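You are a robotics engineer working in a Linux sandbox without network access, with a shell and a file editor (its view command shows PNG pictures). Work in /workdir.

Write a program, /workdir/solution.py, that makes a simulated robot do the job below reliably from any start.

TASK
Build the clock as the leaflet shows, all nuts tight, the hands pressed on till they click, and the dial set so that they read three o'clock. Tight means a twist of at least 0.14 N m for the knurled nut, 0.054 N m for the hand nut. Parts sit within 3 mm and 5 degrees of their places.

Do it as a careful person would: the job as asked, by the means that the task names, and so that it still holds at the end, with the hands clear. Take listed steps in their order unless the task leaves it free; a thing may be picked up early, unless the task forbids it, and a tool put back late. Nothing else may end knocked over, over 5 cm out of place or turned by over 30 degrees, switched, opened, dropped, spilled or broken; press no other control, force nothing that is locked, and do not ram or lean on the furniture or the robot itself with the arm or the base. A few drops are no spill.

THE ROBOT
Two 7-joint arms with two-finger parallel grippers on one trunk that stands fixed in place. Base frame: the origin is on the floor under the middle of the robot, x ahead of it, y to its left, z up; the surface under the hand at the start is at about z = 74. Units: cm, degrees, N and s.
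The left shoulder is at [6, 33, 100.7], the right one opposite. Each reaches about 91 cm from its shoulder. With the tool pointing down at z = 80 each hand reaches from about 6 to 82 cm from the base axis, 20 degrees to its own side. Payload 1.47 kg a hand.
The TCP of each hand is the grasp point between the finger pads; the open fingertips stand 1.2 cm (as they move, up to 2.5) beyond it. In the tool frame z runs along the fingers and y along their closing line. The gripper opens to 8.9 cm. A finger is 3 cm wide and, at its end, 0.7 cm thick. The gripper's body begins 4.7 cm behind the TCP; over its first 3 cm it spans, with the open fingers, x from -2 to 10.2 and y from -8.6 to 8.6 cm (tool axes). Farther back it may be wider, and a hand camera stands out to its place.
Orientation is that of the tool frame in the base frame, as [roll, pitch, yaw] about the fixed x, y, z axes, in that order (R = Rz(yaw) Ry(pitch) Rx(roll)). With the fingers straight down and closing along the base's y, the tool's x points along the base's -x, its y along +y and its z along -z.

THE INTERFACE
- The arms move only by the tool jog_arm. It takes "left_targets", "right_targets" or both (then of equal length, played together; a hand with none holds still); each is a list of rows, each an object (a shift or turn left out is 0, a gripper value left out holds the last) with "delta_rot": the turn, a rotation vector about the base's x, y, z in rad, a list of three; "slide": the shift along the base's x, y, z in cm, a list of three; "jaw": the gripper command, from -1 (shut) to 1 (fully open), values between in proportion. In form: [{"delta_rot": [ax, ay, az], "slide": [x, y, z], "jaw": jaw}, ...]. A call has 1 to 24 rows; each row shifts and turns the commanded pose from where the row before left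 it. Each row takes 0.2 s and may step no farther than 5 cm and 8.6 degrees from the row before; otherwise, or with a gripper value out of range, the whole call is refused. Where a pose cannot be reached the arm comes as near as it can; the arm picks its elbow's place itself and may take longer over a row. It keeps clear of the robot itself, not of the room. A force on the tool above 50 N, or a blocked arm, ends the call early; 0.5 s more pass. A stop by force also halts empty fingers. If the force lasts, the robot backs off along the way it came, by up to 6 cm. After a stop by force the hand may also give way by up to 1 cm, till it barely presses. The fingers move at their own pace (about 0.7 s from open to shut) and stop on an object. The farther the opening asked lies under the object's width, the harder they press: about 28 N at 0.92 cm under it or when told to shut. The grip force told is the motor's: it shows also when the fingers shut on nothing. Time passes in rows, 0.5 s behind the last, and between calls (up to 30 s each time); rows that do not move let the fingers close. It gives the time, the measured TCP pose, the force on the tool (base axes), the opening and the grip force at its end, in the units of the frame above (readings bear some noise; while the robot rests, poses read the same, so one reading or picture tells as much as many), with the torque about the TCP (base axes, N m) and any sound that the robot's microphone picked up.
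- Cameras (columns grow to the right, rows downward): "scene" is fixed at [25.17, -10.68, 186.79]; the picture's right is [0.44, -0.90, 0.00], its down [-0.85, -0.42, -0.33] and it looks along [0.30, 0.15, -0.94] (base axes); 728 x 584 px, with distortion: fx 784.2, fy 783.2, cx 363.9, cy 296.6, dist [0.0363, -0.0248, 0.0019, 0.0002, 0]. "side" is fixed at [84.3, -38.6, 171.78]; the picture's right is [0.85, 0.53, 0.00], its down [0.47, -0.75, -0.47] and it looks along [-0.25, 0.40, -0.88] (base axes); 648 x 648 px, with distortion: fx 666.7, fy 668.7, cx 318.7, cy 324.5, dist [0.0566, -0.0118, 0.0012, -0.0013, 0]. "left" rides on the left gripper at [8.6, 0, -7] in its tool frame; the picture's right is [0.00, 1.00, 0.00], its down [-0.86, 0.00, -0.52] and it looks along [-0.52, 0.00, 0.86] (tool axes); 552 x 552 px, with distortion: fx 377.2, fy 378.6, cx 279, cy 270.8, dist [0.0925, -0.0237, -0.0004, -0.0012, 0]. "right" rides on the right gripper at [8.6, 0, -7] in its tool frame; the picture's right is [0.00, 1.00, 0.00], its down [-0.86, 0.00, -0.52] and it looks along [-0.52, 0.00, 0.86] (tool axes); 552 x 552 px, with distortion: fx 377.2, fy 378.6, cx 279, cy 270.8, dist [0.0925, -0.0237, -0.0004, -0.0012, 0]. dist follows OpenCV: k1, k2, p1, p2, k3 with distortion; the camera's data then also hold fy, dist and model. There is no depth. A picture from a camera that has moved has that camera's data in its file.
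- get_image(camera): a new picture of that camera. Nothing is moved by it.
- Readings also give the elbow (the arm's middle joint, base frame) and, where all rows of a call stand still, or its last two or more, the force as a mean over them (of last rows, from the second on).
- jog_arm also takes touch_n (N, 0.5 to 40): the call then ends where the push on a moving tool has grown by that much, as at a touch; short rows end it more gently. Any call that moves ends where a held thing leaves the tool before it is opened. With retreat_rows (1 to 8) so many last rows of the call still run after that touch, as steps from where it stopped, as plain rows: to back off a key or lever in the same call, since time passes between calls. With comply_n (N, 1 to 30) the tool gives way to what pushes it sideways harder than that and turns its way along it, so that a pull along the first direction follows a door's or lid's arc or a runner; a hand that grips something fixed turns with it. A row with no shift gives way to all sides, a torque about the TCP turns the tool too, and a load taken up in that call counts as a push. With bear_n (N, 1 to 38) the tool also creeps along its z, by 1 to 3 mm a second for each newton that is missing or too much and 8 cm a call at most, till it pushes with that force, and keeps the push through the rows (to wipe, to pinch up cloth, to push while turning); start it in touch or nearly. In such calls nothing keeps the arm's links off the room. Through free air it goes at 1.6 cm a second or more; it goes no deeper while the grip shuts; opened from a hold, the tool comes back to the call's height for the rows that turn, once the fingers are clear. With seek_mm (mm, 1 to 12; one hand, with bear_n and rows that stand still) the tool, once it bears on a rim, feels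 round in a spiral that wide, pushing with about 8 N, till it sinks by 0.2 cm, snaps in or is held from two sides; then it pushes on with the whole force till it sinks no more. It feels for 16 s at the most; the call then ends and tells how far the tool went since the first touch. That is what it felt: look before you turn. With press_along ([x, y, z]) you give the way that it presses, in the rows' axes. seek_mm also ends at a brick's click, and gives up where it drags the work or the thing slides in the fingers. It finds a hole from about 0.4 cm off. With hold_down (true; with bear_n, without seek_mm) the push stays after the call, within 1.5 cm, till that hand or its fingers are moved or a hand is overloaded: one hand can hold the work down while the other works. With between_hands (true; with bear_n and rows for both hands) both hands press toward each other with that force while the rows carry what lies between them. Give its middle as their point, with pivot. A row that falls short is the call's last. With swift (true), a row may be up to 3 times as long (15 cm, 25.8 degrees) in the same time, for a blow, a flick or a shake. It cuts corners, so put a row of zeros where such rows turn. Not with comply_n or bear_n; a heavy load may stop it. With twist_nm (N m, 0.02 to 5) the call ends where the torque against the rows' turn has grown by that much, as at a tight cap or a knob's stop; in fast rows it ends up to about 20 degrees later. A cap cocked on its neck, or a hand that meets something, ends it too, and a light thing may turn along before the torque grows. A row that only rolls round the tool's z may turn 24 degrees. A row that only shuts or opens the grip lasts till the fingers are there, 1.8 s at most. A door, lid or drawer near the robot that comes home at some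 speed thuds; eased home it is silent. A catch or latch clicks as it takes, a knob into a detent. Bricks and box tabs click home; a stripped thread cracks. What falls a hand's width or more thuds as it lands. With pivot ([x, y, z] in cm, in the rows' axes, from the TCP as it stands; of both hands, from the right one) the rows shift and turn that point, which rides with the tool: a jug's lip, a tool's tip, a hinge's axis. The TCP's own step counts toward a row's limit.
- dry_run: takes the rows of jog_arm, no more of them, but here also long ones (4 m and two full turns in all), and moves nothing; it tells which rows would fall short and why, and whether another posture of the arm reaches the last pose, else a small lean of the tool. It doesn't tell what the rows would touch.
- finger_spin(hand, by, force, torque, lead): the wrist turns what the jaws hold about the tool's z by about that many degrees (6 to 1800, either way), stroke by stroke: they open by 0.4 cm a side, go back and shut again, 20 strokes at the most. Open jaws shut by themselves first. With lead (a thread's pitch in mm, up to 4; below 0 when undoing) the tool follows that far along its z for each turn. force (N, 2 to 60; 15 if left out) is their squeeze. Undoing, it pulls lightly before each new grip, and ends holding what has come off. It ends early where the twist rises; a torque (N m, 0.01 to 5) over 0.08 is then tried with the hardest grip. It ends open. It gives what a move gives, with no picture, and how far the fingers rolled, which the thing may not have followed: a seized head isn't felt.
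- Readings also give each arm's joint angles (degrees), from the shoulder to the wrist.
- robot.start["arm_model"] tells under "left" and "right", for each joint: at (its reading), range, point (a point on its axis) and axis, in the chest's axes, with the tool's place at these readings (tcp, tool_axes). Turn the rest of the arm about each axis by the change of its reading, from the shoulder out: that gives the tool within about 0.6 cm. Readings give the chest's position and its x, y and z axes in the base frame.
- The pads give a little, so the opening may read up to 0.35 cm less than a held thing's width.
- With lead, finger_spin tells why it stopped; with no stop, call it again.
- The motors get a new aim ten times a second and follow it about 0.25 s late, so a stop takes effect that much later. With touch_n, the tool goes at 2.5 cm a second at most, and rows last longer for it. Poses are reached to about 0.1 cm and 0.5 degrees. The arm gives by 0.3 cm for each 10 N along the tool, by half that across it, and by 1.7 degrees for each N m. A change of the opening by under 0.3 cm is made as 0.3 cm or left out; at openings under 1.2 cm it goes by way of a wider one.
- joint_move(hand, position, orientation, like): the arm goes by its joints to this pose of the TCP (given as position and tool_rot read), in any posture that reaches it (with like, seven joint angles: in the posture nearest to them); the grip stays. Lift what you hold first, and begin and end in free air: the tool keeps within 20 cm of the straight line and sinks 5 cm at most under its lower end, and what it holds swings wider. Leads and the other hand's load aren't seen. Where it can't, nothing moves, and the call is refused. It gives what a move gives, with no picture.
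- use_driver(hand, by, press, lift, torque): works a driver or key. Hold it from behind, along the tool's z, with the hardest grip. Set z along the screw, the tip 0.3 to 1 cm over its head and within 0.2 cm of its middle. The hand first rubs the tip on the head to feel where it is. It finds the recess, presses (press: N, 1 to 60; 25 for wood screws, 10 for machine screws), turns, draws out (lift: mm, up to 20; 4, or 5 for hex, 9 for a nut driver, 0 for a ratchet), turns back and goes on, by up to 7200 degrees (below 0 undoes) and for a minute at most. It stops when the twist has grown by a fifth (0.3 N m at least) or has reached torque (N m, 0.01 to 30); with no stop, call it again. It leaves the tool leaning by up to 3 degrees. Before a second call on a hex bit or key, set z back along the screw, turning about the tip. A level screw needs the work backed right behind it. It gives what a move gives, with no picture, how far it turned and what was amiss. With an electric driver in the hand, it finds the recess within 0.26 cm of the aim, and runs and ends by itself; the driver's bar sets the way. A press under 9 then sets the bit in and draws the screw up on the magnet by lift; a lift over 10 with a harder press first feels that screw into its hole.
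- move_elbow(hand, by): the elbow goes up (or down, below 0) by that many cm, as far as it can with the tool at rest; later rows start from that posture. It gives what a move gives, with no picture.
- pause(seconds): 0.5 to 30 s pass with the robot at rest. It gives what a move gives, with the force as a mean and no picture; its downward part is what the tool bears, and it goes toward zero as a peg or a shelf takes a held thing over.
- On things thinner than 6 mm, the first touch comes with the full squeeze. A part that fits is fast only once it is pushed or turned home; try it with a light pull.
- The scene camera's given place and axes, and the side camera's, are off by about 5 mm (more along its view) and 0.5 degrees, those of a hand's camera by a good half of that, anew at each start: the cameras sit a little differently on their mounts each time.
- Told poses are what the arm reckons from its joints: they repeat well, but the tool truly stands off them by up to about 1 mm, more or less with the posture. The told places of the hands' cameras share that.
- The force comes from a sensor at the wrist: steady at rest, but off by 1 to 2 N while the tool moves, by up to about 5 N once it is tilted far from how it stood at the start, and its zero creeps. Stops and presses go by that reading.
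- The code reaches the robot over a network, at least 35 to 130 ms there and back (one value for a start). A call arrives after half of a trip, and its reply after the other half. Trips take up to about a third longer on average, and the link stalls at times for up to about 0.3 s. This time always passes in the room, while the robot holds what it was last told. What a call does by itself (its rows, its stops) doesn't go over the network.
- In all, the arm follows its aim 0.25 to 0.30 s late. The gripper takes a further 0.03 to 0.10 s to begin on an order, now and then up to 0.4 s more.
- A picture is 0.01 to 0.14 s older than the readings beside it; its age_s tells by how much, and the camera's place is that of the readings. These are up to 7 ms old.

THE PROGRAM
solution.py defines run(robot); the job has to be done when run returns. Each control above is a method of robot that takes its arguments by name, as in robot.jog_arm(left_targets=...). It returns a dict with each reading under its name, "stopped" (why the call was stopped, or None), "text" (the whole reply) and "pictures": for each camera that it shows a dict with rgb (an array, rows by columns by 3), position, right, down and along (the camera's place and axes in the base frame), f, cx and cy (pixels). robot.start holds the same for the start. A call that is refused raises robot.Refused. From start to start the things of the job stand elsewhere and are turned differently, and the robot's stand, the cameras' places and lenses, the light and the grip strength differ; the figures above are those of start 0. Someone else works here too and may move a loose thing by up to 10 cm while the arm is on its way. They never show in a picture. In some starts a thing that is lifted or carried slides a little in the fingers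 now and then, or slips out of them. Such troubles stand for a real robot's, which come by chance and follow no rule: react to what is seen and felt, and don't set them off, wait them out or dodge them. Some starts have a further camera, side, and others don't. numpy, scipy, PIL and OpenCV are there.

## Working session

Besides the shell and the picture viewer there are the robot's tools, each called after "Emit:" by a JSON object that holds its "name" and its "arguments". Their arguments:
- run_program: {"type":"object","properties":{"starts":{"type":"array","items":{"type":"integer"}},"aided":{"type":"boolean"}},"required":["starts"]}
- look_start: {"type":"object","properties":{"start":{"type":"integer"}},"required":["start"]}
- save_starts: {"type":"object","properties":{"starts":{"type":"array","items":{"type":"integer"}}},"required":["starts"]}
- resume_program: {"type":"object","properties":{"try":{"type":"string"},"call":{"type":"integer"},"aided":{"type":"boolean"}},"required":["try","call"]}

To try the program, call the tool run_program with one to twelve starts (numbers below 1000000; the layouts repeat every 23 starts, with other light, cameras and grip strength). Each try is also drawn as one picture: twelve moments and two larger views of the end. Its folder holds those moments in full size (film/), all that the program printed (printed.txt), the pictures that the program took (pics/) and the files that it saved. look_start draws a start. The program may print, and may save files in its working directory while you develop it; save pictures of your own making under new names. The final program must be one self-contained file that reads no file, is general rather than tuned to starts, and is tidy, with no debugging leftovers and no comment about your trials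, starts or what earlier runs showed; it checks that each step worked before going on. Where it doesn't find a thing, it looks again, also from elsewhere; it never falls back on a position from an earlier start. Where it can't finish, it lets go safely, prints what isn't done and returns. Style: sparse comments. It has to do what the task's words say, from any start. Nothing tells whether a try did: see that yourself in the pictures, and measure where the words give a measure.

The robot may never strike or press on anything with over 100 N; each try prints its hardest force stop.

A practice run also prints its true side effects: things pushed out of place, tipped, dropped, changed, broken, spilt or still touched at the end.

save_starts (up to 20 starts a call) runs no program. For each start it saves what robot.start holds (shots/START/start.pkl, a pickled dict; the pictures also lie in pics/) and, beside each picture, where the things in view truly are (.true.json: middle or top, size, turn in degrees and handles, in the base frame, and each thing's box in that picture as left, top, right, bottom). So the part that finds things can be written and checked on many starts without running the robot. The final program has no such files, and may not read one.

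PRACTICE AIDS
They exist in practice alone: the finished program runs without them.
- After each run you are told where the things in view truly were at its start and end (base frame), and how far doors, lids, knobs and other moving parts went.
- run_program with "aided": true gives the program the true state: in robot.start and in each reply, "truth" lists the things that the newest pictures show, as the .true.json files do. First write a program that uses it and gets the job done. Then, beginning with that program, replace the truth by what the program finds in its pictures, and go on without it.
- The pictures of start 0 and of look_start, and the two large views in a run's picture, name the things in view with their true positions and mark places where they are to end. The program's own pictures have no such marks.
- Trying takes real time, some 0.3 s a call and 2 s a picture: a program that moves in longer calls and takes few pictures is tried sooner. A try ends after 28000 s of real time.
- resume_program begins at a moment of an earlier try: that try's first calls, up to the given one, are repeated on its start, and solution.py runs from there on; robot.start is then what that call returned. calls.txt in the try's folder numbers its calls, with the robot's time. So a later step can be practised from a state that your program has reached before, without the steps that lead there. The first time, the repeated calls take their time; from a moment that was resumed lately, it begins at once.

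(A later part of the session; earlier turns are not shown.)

View /workdir/view/a.png

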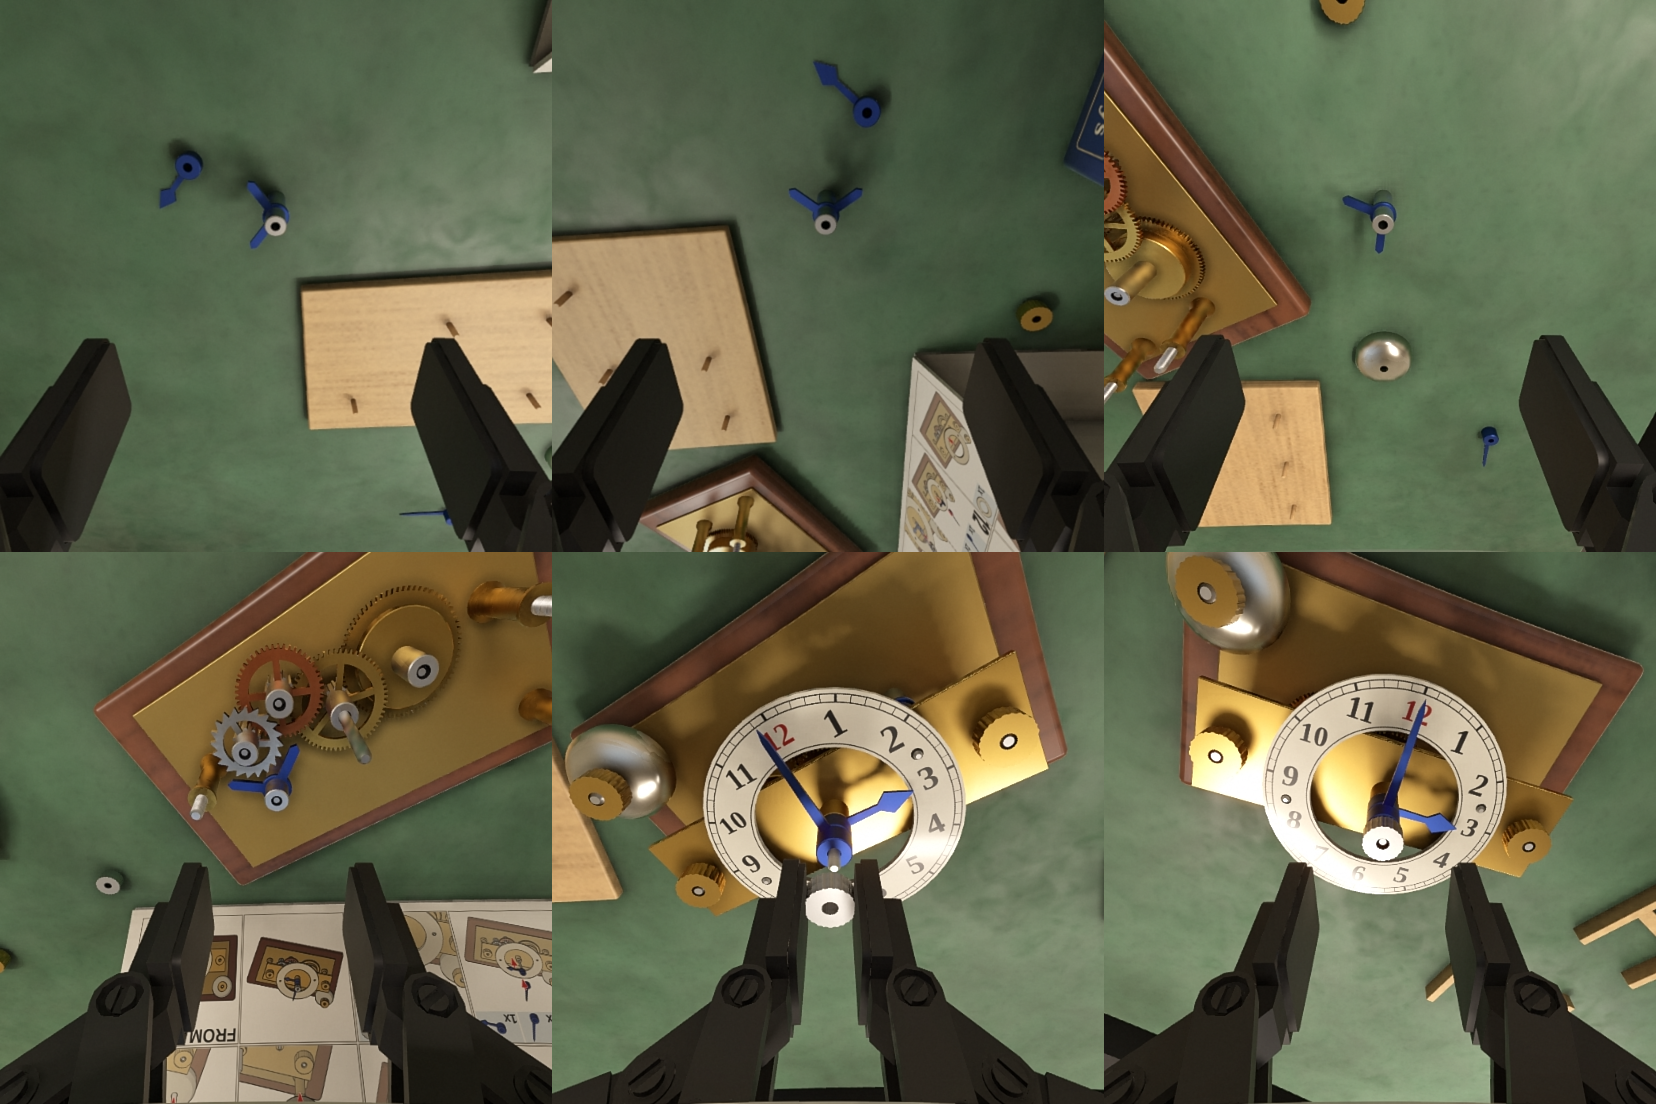

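Emit:
{"name": "run_program", "arguments": {"starts": [243,244,245,246,247,248]}}

```text
start 243: the program ran to its end; ended at 1384 s after 480 calls; force stops 0; side effects: none; picture: runs/039_start243/film.png
truly, at the start (base frame, cm): clock plinth middle [62.2, -9.2, 79.7], turned -14.0 degrees; spring barrel middle [34.8, 27.8, 76.8], turned -91.0 degrees; centre wheel middle [63.1, 46.4, 76.1], turned 170.0 degrees; copper wheel middle [70.9, 10.0, 75.6], turned 139.0 degrees; escape wheel middle [53.1, 7.0, 76.1], turned -154.0 degrees; clock anchor middle [39.4, 9.2, 74.9], turned -18.0 degrees; front plate middle [58.0, -44.8, 75.4], turned -160.0 degrees; chapter ring middle [66.9, -29.3, 75.5], turned -91.0 degrees; clock bell middle [66.4, 21.1, 74.9], turned 93.0 degrees; knurled nut middle [71.6, 6.7, 74.6], turned 53.0 degrees; knurled nut middle [35.3, -24.7, 74.6], turned 23.0 degrees; hour hand middle [55.6, 41.9, 74.5], turned 99.0 degrees; minute hand middle [61.3, 27.0, 74.5], turned 6.0 degrees; hand nut middle [57.1, -32.3, 74.5], turned 163.0 degrees; knurled nut middle [60.9, -47.3, 74.7], turned -167.0 degrees; wheel board middle [45.6, 25.0, 75.2], turned -69.0 degrees
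truly, at the end (base frame, cm): clock plinth middle [62.0, -9.3, 79.7], turned -13.0 degrees; spring barrel middle [58.2, -10.0, 78.6], turned 102.0 degrees; centre wheel middle [61.6, -10.8, 78.6], turned 144.0 degrees; copper wheel middle [63.4, -13.2, 78.6], turned -53.0 degrees; escape wheel middle [66.0, -12.8, 78.6], turned -177.0 degrees; clock anchor middle [66.6, -10.3, 78.6], turned -14.0 degrees; front plate middle [61.6, -10.9, 81.6], turned -13.0 degrees; chapter ring middle [61.7, -10.8, 82.1], turned -14.0 degrees; clock bell middle [54.5, -3.0, 79.5], turned 30.0 degrees; knurled nut middle [54.0, -9.0, 81.8], turned 86.0 degrees; knurled nut middle [69.2, -12.6, 81.8], turned 124.0 degrees; hour hand middle [63.2, -11.2, 83.0], turned -13.0 degrees; minute hand middle [62.2, -8.5, 84.0], turned -14.0 degrees; hand nut middle [61.6, -10.8, 85.1], turned 164.0 degrees; knurled nut middle [54.4, -3.0, 81.0], turned 115.0 degrees; wheel board middle [45.6, 25.0, 75.2], turned -69.0 degrees
truly, parts that move: casket lid turns from 0 (shut) to 100 (open) degrees: -0 at the start, -0 to -0 on the way, -0 at the end
fitted the barrel
fitted the centre wheel
fitted the copper wheel
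fitted the escape wheel
fitted the anchor
fitted the front plate
fitted the knurled nut
fitted the knurled nut
fitted the bell
fitted the knurled nut
fitted the chapter ring
fitted the hour hand
fitted the minute hand
setback: the fingers missed the hand nut
fitted the hand nut
the clock is built

start 244: the program ran to its end; ended at 1530 s after 538 calls; force stops 0; side effects: none; picture: runs/039_start244/film.png
truly, at the start (base frame, cm): clock plinth middle [55.8, -0.9, 79.7], turned -107.0 degrees; spring barrel middle [83.5, 30.2, 76.1], turned 16.0 degrees; centre wheel middle [69.3, 18.0, 76.1], turned -161.0 degrees; copper wheel middle [29.3, 11.5, 76.1], turned -178.0 degrees; escape wheel middle [40.2, 8.3, 76.1], turned 110.0 degrees; clock anchor middle [76.6, 31.5, 75.1], turned -164.0 degrees; front plate middle [38.1, -35.3, 75.7], turned 170.0 degrees; chapter ring middle [62.7, -29.9, 75.5], turned -103.0 degrees; clock bell middle [69.7, 41.5, 74.9], turned 129.0 degrees; knurled nut middle [71.0, 29.3, 74.6], turned -123.0 degrees; knurled nut middle [68.5, -19.4, 74.6], turned -164.0 degrees; hour hand middle [70.6, 11.9, 74.5], turned -82.0 degrees; minute hand middle [75.2, 34.0, 74.5], turned 101.0 degrees; hand nut middle [71.1, -4.9, 74.5], turned 105.0 degrees; knurled nut middle [43.1, -42.5, 74.6], turned -45.0 degrees; plate rest middle [47.1, -28.7, 74.7], turned -113.0 degrees
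truly, at the end (base frame, cm): clock plinth middle [55.4, -1.0, 79.7], turned -108.0 degrees; spring barrel middle [55.0, 2.8, 78.6], turned -51.0 degrees; centre wheel middle [53.9, -0.6, 78.6], turned -69.0 degrees; copper wheel middle [51.4, -2.1, 78.6], turned 175.0 degrees; escape wheel middle [51.7, -4.8, 78.6], turned 172.0 degrees; clock anchor middle [54.0, -5.5, 78.6], turned -107.0 degrees; front plate middle [54.0, -0.5, 81.6], turned -108.0 degrees; chapter ring middle [54.0, -0.5, 82.1], turned -107.0 degrees; clock bell middle [62.4, 6.0, 79.5], turned 91.0 degrees; knurled nut middle [56.3, 6.9, 81.8], turned 95.0 degrees; knurled nut middle [51.6, -8.0, 81.8], turned -156.0 degrees; hour hand middle [53.5, -2.0, 83.0], turned -108.0 degrees; minute hand middle [56.2, -1.3, 84.0], turned -108.0 degrees; hand nut middle [54.0, -0.6, 85.1], turned 68.0 degrees; knurled nut middle [62.3, 6.0, 81.0], turned -77.0 degrees; plate rest middle [47.1, -28.7, 74.7], turned -113.0 degrees
truly, parts that move: casket lid turns from 0 (shut) to 100 (open) degrees: -0 at the start, -0 to -0 on the way, -0 at the end
fitted the barrel
fitted the centre wheel
fitted the copper wheel
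fitted the escape wheel
fitted the anchor
fitted the front plate
fitted the knurled nut
fitted the knurled nut
fitted the bell
fitted the knurled nut
fitted the chapter ring
fitted the hour hand
fitted the minute hand
fitted the hand nut
the clock is built

start 245: the program ran to its end; ended at 1544 s after 592 calls; force stops 0; side effects: none; picture: runs/039_start245/film.png
truly, at the start (base frame, cm): clock plinth middle [52.5, -16.3, 79.7], turned 1.0 degrees; spring barrel middle [78.4, 21.0, 76.1], turned -148.0 degrees; centre wheel middle [44.2, 12.6, 77.1], turned -92.0 degrees; copper wheel middle [75.8, -3.1, 76.1], turned -141.0 degrees; escape wheel middle [74.3, -17.5, 76.1], turned -33.0 degrees; clock anchor middle [57.0, -3.3, 76.1], turned -175.0 degrees; front plate middle [60.4, -52.0, 75.5], turned 176.0 degrees; chapter ring middle [67.9, -39.9, 75.5], turned -110.0 degrees; clock bell middle [54.9, 27.1, 75.9], turned 63.0 degrees; knurled nut middle [68.7, -13.8, 74.6], turned 79.0 degrees; knurled nut middle [62.6, -55.1, 74.7], turned -12.0 degrees; hour hand middle [49.2, -3.9, 74.5], turned -17.0 degrees; minute hand middle [69.5, -7.8, 74.5], turned 177.0 degrees; hand nut middle [78.1, 6.5, 74.5], turned -31.0 degrees; knurled nut middle [58.4, -28.4, 74.6], turned 54.0 degrees; plate rest middle [55.1, -38.5, 74.7], turned -90.0 degrees
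truly, at the end (base frame, cm): clock plinth middle [52.3, -16.4, 79.7], turned 1.0 degrees; spring barrel middle [48.9, -17.9, 78.6], turned -129.0 degrees; centre wheel middle [52.4, -17.9, 78.6], turned 125.0 degrees; copper wheel middle [54.6, -19.8, 78.6], turned -84.0 degrees; escape wheel middle [57.1, -18.7, 78.6], turned -3.0 degrees; clock anchor middle [57.0, -16.3, 78.6], turned 0.0 degrees; front plate middle [52.4, -17.9, 81.6], turned -180.0 degrees; chapter ring middle [52.4, -17.9, 82.1], turned 0.0 degrees; clock bell middle [43.5, -12.0, 79.5], turned 32.0 degrees; knurled nut middle [60.1, -17.8, 81.8], turned 141.0 degrees; knurled nut middle [43.5, -12.0, 81.0], turned -82.0 degrees; hour hand middle [53.9, -17.9, 83.0], turned 0.0 degrees; minute hand middle [52.4, -15.5, 84.0], turned 0.0 degrees; hand nut middle [52.3, -17.9, 85.1], turned -85.0 degrees; knurled nut middle [44.5, -18.0, 81.8], turned 121.0 degrees; plate rest middle [55.1, -38.5, 74.7], turned -90.0 degrees
truly, parts that move: casket lid turns from 0 (shut) to 100 (open) degrees: -0 at the start, -0 to -0 on the way, -0 at the end
fitted the barrel
setback: the centre wheel slipped out of the fingers
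fitted the centre wheel
fitted the copper wheel
fitted the escape wheel
fitted the anchor
setback: the front plate slipped out of the fingers
fitted the front plate
fitted the knurled nut
fitted the knurled nut
fitted the bell
fitted the knurled nut
fitted the chapter ring
fitted the hour hand
setback: the minute hand slipped out of the fingers
fitted the minute hand
fitted the hand nut
the clock is built

start 246: the program ran to its end; ended at 1308 s after 433 calls; force stops 0; side effects: none; picture: runs/039_start246/film.png
truly, at the start (base frame, cm): clock plinth middle [58.5, 1.3, 79.7], turned -81.0 degrees; spring barrel middle [67.2, 51.3, 76.1], turned -177.0 degrees; centre wheel middle [71.9, 26.6, 76.1], turned -87.0 degrees; copper wheel middle [45.1, -4.1, 76.1], turned 0.0 degrees; escape wheel middle [50.4, 22.6, 77.1], turned -8.0 degrees; clock anchor middle [44.0, 27.8, 76.1], turned 76.0 degrees; front plate middle [39.3, -19.9, 76.0], turned 23.0 degrees; chapter ring middle [65.2, -20.9, 75.5], turned -89.0 degrees; clock bell middle [34.4, 29.9, 74.9], turned -168.0 degrees; knurled nut middle [71.5, 1.6, 74.6], turned 48.0 degrees; knurled nut middle [47.9, -37.6, 74.6], turned -122.0 degrees; hour hand middle [75.1, 36.0, 74.5], turned -104.0 degrees; minute hand middle [46.1, 50.2, 74.5], turned 21.0 degrees; hand nut middle [54.4, -21.5, 74.5], turned -17.0 degrees; knurled nut middle [42.6, -41.9, 74.6], turned 137.0 degrees; plate rest middle [45.9, -24.4, 74.7], turned -76.0 degrees
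truly, at the end (base frame, cm): clock plinth middle [58.0, 1.1, 79.7], turned -79.0 degrees; spring barrel middle [55.9, 4.2, 78.6], turned 114.0 degrees; centre wheel middle [56.6, 0.8, 78.6], turned -25.0 degrees; copper wheel middle [55.0, -1.7, 78.6], turned 41.0 degrees; escape wheel middle [56.6, -4.0, 78.6], turned -38.0 degrees; clock anchor middle [59.0, -3.5, 78.6], turned -80.0 degrees; front plate middle [56.6, 0.8, 81.6], turned 100.0 degrees; chapter ring middle [56.6, 0.9, 82.1], turned -79.0 degrees; clock bell middle [60.8, 10.5, 79.5], turned 54.0 degrees; knurled nut middle [60.8, 10.6, 81.0], turned -36.0 degrees; knurled nut middle [58.0, -6.9, 81.8], turned -31.0 degrees; hour hand middle [56.8, -0.7, 83.0], turned -80.0 degrees; minute hand middle [58.9, 1.2, 84.0], turned -81.0 degrees; hand nut middle [56.6, 0.8, 85.1], turned -14.0 degrees; knurled nut middle [55.1, 8.4, 81.8], turned 66.0 degrees; wheel board middle [57.9, 31.0, 75.2], turned -94.0 degrees
truly, parts that move: casket lid turns from 0 (shut) to 100 (open) degrees: -0 at the start, -0 to -0 on the way, -0 at the end
fitted the barrel
fitted the centre wheel
fitted the copper wheel
fitted the escape wheel
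fitted the anchor
fitted the front plate
fitted the knurled nut
fitted the knurled nut
fitted the bell
fitted the knurled nut
fitted the chapter ring
fitted the hour hand
fitted the minute hand
fitted the hand nut
the clock is built

start 247: the program ran to its end; ended at 1358 s after 488 calls; force stops 0; side effects: none; picture: runs/039_start247/film.png
truly, at the start (base frame, cm): clock plinth middle [61.4, -8.5, 79.7], turned -64.0 degrees; spring barrel middle [81.8, 23.4, 76.1], turned 94.0 degrees; centre wheel middle [34.0, 14.5, 76.1], turned -24.0 degrees; copper wheel middle [69.6, 13.2, 76.1], turned -86.0 degrees; escape wheel middle [41.5, 2.0, 76.1], turned 26.0 degrees; clock anchor middle [79.4, 37.1, 76.1], turned -145.0 degrees; front plate middle [45.7, -36.9, 76.1], turned -98.0 degrees; chapter ring middle [64.8, -30.8, 75.5], turned -95.0 degrees; clock bell middle [60.4, 20.4, 75.9], turned 45.0 degrees; knurled nut middle [72.7, 21.2, 74.6], turned 149.0 degrees; knurled nut middle [56.4, -46.1, 74.6], turned 63.0 degrees; hour hand middle [42.4, 13.2, 74.5], turned 73.0 degrees; minute hand middle [47.0, 40.6, 74.5], turned 36.0 degrees; hand nut middle [42.0, -14.7, 74.5], turned 163.0 degrees; knurled nut middle [72.8, -45.4, 74.6], turned 84.0 degrees; wheel board middle [56.8, 22.8, 75.2], turned -88.0 degrees
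truly, at the end (base frame, cm): clock plinth middle [61.3, -8.6, 79.7], turned -65.0 degrees; spring barrel middle [58.4, -6.1, 78.6], turned 47.0 degrees; centre wheel middle [59.9, -9.2, 78.6], turned -3.0 degrees; copper wheel middle [59.0, -12.1, 78.6], turned -123.0 degrees; escape wheel middle [61.1, -13.8, 78.6], turned 101.0 degrees; clock anchor middle [63.3, -12.7, 78.6], turned -66.0 degrees; front plate middle [59.9, -9.2, 81.6], turned -65.0 degrees; chapter ring middle [59.9, -9.2, 82.1], turned -65.0 degrees; clock bell middle [61.6, 1.3, 79.5], turned -11.0 degrees; knurled nut middle [56.6, -2.1, 81.8], turned 94.0 degrees; knurled nut middle [61.6, 1.3, 81.0], turned 78.0 degrees; hour hand middle [60.5, -10.6, 83.0], turned -65.0 degrees; minute hand middle [62.0, -8.1, 84.0], turned -64.0 degrees; hand nut middle [59.9, -9.2, 85.1], turned -158.0 degrees; knurled nut middle [63.2, -16.3, 81.8], turned -180.0 degrees; plate rest middle [45.3, -32.9, 74.7], turned -79.0 degrees
truly, parts that move: casket lid turns from 0 (shut) to 100 (open) degrees: -0 at the start, -0 to -0 on the way, -0 at the end
fitted the barrel
fitted the centre wheel
fitted the copper wheel
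fitted the escape wheel
fitted the anchor
fitted the front plate
fitted the knurled nut
fitted the knurled nut
fitted the bell
fitted the knurled nut
fitted the chapter ring
fitted the hour hand
fitted the minute hand
fitted the hand nut
the clock is built

start 248: the program ran to its end; ended at 1385 s after 491 calls; force stops 0; side effects: none; picture: runs/039_start248/film.png
truly, at the start (base frame, cm): clock plinth middle [37.1, -4.1, 79.7], turned -55.0 degrees; spring barrel middle [69.6, 19.8, 76.1], turned 137.0 degrees; centre wheel middle [78.0, 31.3, 76.1], turned -133.0 degrees; copper wheel middle [68.4, 32.0, 76.1], turned -149.0 degrees; escape wheel middle [60.0, -2.5, 76.1], turned 8.0 degrees; clock anchor middle [41.9, 27.7, 76.1], turned 174.0 degrees; front plate middle [42.2, -31.8, 76.0], turned -34.0 degrees; chapter ring middle [65.0, -30.7, 75.5], turned -94.0 degrees; clock bell middle [52.2, 32.1, 76.0], turned 26.0 degrees; knurled nut middle [71.2, -7.2, 74.6], turned 50.0 degrees; knurled nut middle [78.5, -22.1, 74.6], turned 164.0 degrees; hour hand middle [62.9, 39.9, 74.5], turned 71.0 degrees; minute hand middle [41.9, 34.7, 74.5], turned 48.0 degrees; hand nut middle [70.0, -17.6, 74.5], turned -112.0 degrees; plate rest middle [49.4, -28.3, 74.7], turned -88.0 degrees; wheel board middle [55.1, 24.5, 75.2], turned -90.0 degrees
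truly, at the end (base frame, cm): clock plinth middle [36.9, -4.2, 79.7], turned -55.0 degrees; spring barrel middle [33.7, -2.2, 78.6], turned 122.0 degrees; centre wheel middle [35.7, -5.1, 78.6], turned 151.0 degrees; copper wheel middle [35.4, -8.0, 78.6], turned 147.0 degrees; escape wheel middle [37.6, -9.4, 78.6], turned 17.0 degrees; clock anchor middle [39.6, -8.0, 78.6], turned -55.0 degrees; front plate middle [35.7, -5.0, 81.6], turned -55.0 degrees; chapter ring middle [35.7, -5.0, 82.1], turned -55.0 degrees; clock bell middle [35.5, 5.7, 79.5], turned -89.0 degrees; knurled nut middle [40.2, -11.4, 81.8], turned 99.0 degrees; knurled nut middle [35.5, 5.6, 81.0], turned 46.0 degrees; hour hand middle [36.6, -6.3, 83.0], turned -55.0 degrees; minute hand middle [37.6, -3.6, 84.0], turned -54.0 degrees; hand nut middle [35.7, -5.0, 85.1], turned -85.0 degrees; knurled nut middle [31.2, 1.3, 81.8], turned -97.0 degrees; plate rest middle [49.4, -28.3, 74.7], turned -88.0 degrees
truly, parts that move: casket lid turns from 0 (shut) to 100 (open) degrees: -0 at the start, -0 to -0 on the way, -0 at the end
fitted the barrel
fitted the centre wheel
fitted the copper wheel
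fitted the escape wheel
fitted the anchor
fitted the front plate
fitted the knurled nut
setback: the knurled nut is not where it was seen
fitted the knurled nut
fitted the bell
fitted the knurled nut
fitted the chapter ring
fitted the hour hand
fitted the minute hand
fitted the hand nut
the clock is built
```

```bash
cd /workdir; cmp solution.py dev/old/final_038.py && echo same; wc solution.py; python3 - <<'E'
from PIL import Image, ImageDraw
import glob,os
W=Image.new('RGB',(552*3,552*2))
for i,s in enumerate(range(243,249)):
    f=sorted(glob.glob(f'runs/039_start{s}/pics/*.png'))[-1]
    im=Image.open(f).convert('RGB').resize((552,552))
    ImageDraw.Draw(im).text((5,5),f'{s} {os.path.basename(f)}',fill=(255,255,0))
    W.paste(im,((i%3)*552,(i//3)*552))
W.save('view/b.png')
E
```

```text
same
  2312  14151 116008 solution.py
```

View /workdir/view/b.png

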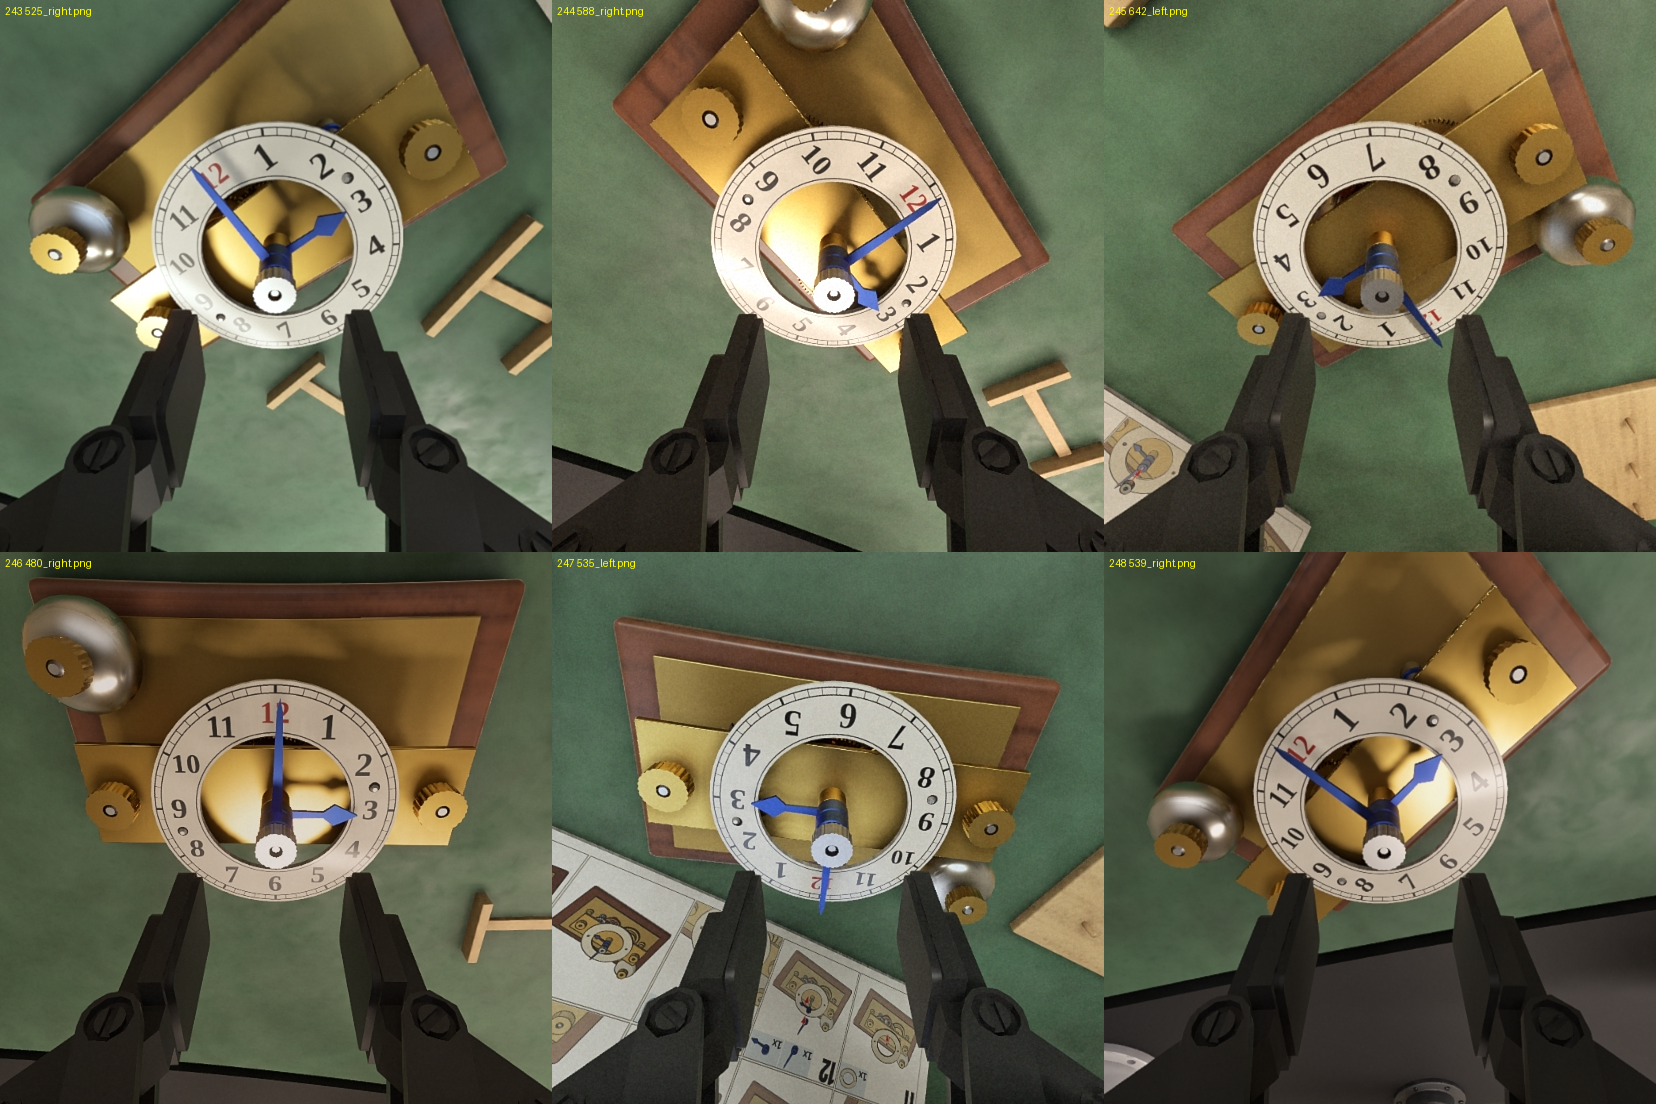

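```bash
cd /workdir; grep -n -i "plate" solution.py | head -70; echo ----; grep -n -i -E "open\(|pickle|truth|imread|imwrite|\.save|start [0-9]|trial|debug" solution.py; echo ----; grep -n "^import\|^from" solution.py; echo ----; grep -H setback runs/038_start*/printed.txt runs/039_start*/printed.txt
```

```text
301:def plate():
361:    "plinth": plinth(), "board": board(), "front plate": plate(), "chapter ring": ring(),
674:LARGE = ("plinth", "board", "front plate", "chapter ring")
945:    radius = {"chapter ring": 4.7, "plinth": 5, "board": 6, "front plate": 1.8}.get(kind)
1017:    Kinds that were handled may also have fallen onto the plate or the ring.
1403:    "anchor": Grip(1.2, 3.15, 4.2, 10, facing=-90), "front plate": Grip(1.4, 0.6, 1.7, 10, facing=90),
1645:    Step("front plate", CENTRE_PIN, 11.5, 6.8),
----
----
5:from copy import copy
6:from dataclasses import dataclass, replace
7:from functools import cached_property
8:from itertools import islice
10:import cv2
11:import numpy as np
12:from scipy.optimize import linear_sum_assignment
13:from scipy.spatial import ConvexHull, cKDTree
14:from scipy.spatial.transform import Rotation
----
runs/038_start237/printed.txt:setback: the hour hand slipped out of the fingers
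runs/038_start240/printed.txt:setback: the barrel is not where it was seen
runs/038_start240/printed.txt:setback: the chapter ring slipped out of the fingers
runs/038_start242/printed.txt:setback: the centre wheel is not where it was seen
runs/039_start243/printed.txt:setback: the fingers missed the hand nut
runs/039_start245/printed.txt:setback: the centre wheel slipped out of the fingers
runs/039_start245/printed.txt:setback: the front plate slipped out of the fingers
runs/039_start245/printed.txt:setback: the minute hand slipped out of the fingers
runs/039_start248/printed.txt:setback: the knurled nut is not where it was seen
```

```bash
cd /workdir; ls runs/039_start246/pics | grep png | tr '\n' ' '; echo; ls; ls dev | head -80; ls view | head -60
```

```text
000_left.png 000_right.png 000_scene.png 000_side.png 005_left.png 007_left.png 009_left.png 012_left.png 014_left.png 016_left.png 020_right.png 022_right.png 025_right.png 027_right.png 029_right.png 032_right.png 037_left.png 039_left.png 044_left.png 049_left.png 053_left.png 062_left.png 067_left.png 069_left.png 074_left.png 079_left.png 090_left.png 097_right.png 099_right.png 103_right.png 108_right.png 112_right.png 120_right.png 126_left.png 128_left.png 133_left.png 137_left.png 141_left.png 149_left.png 155_left.png 157_left.png 159_left.png 164_left.png 170_left.png 173_left.png 181_left.png 186_left.png 188_left.png 192_left.png 196_left.png 206_left.png 212_right.png 214_right.png 219_right.png 223_right.png 226_right.png 233_right.png 245_right.png 249_right.png 251_right.png 255_right.png 261_right.png 264_right.png 271_right.png 282_right.png 288_left.png 290_left.png 294_left.png 299_left.png 302_left.png 309_left.png 314_left.png 316_left.png 320_left.png 324_left.png 327_left.png 333_left.png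 344_left.png 349_right.png 351_right.png 355_right.png 360_right.png 363_right.png 370_right.png 376_left.png 378_left.png 380_left.png 384_left.png 388_left.png 397_left.png 408_left.png 413_left.png 415_left.png 417_left.png 421_left.png 426_left.png 435_left.png 446_left.png 451_right.png 453_right.png 457_right.png 461_right.png 469_right.png 480_right.png 
dev
pics
runs
shots
solution.py
start0
view
__pycache__
arms221.pkl
bell.pkl
bench.py
build.sh
c1.py
c2.py
c3.py
cal.pkl
cal0.pkl
cal1.pkl
cal20r.pkl
cam.py
cfg.json
clock.py
clocks.pkl
clocks.py
col.pkl
collect.py
data.py
e1.py
e10.py
e11.py
e12.py
e13.py
e14.py
e2.py
e3.py
e4.py
e5.py
e6.py
e7.py
e8.py
e9.py
ed.py
ends.pkl
ends2.pkl
ends3.pkl
eng0.py
exp1.py
g.sh
hook.py
index.pkl
kin.py
layruns.json
leaf.py
lib0.py
lv.py
m1.py
m2.py
m3.py
m4.py
o1.txt
o2.txt
old
q.py
q2.py
refit0.pkl
refit1.pkl
reports.py
rf.py
rv.py
sb.py
sheet.py
slides.pkl
src
stock
surveys.py
t1.py
t10.py
t11.py
t12.py
t13.py
t14.py
t15.py
t16.py
t17.py
t18.py
t19.py
t2.py
a.png
b.png
l0.png
l1.png
l2.png
m0.png
m1.png
m2.png
m3.png
```

```bash
cd /workdir; sed -n 298,322p solution.py; python3 -c "
from PIL import Image
n=['212_right','214_right','233_right','245_right','261_right','282_right']
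W=Image.new('RGB',(552*3,552*2))
for i,k in enumerate(n):
    W.paste(Image.open(f'runs/039_start246/pics/{k}.png').convert('RGB'),((i%3)*552,(i//3)*552))
W.save('view/c.png')
"
```

```text
        "escape wheel": (4.7, -2.41), "anchor": (4.7, 0.51)}


def plate():
    shape = Shape(BRASS, (0, 0, 0.4), 9.6, period=180, grain=0.4)
    shape.outline(rectangle(9.2, 2.69), 0.4, BRASS, 3.0, 0.7)
    shape.rim(0.7, 1.7, BRASS, 0.4, count=12)
    shape.rim(0.32, 1.7, DARK, 0.5, count=8)
    for x, _ in PILLARS:
        shape.rim(0.36, 0.4, BRASS, 0.25, at=(x, 0), inner=True, count=8)
    for peg in PEGS:
        shape.rim(0.44, 1.2, BRASS, 0.2, at=peg, count=8, shading=1)
        shape.tube(0.44, 0.4, 1.7, at=peg)
    shape.slab((-9.2, 9.2), (-2.7, 2.7), 0.4)
    shape.slab((-9.2, 9.2), (-2.7, 2.7), 0, step=20)
    shape.tube(0.7, 0.4, 1.7)
    return shape


def ring():
    shape = Shape(STEEL, (0, 0, 0.3), 5.85, period=360, grain=0.4)
    shape.rim(5.82, 0.3, STEEL, 1.5, count=48)
    shape.rim(3.58, 0.3, STEEL, 1.0, inner=True, count=32)
    for peg in PEGS:
        shape.rim(0.24, 0.3, DARK, 0.35, at=peg, count=8)
```

View /workdir/view/c.png

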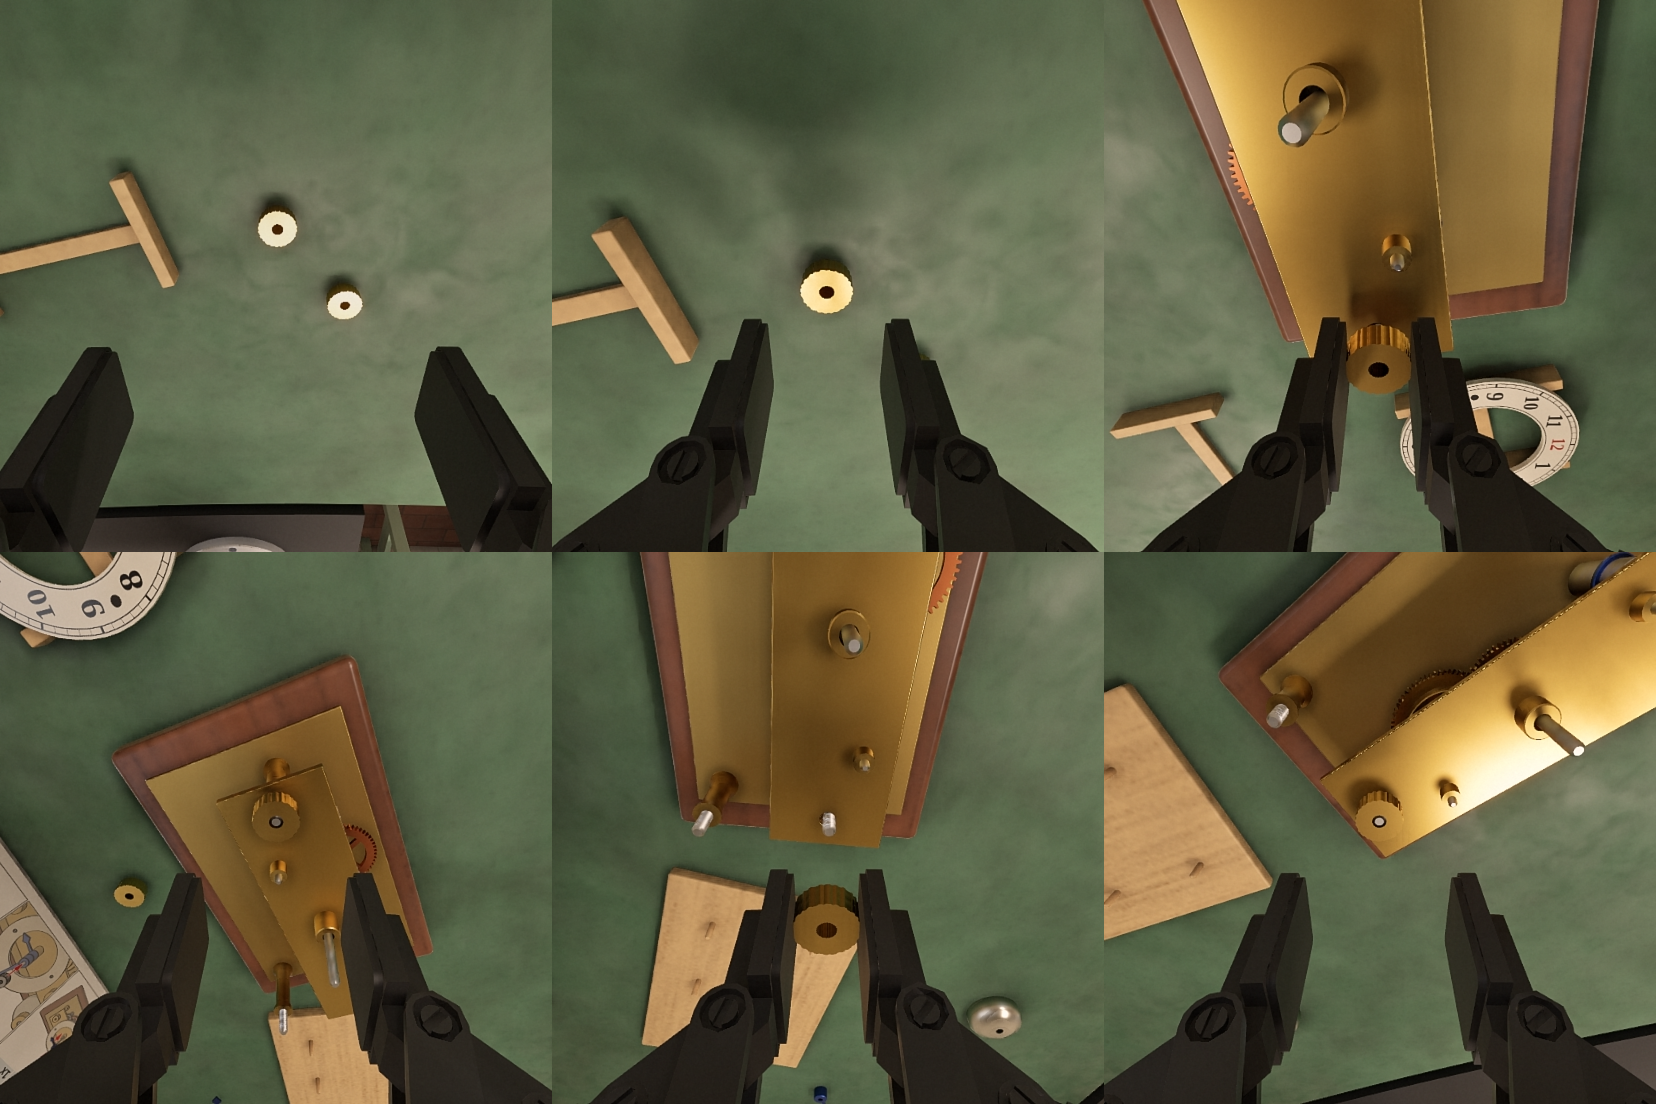

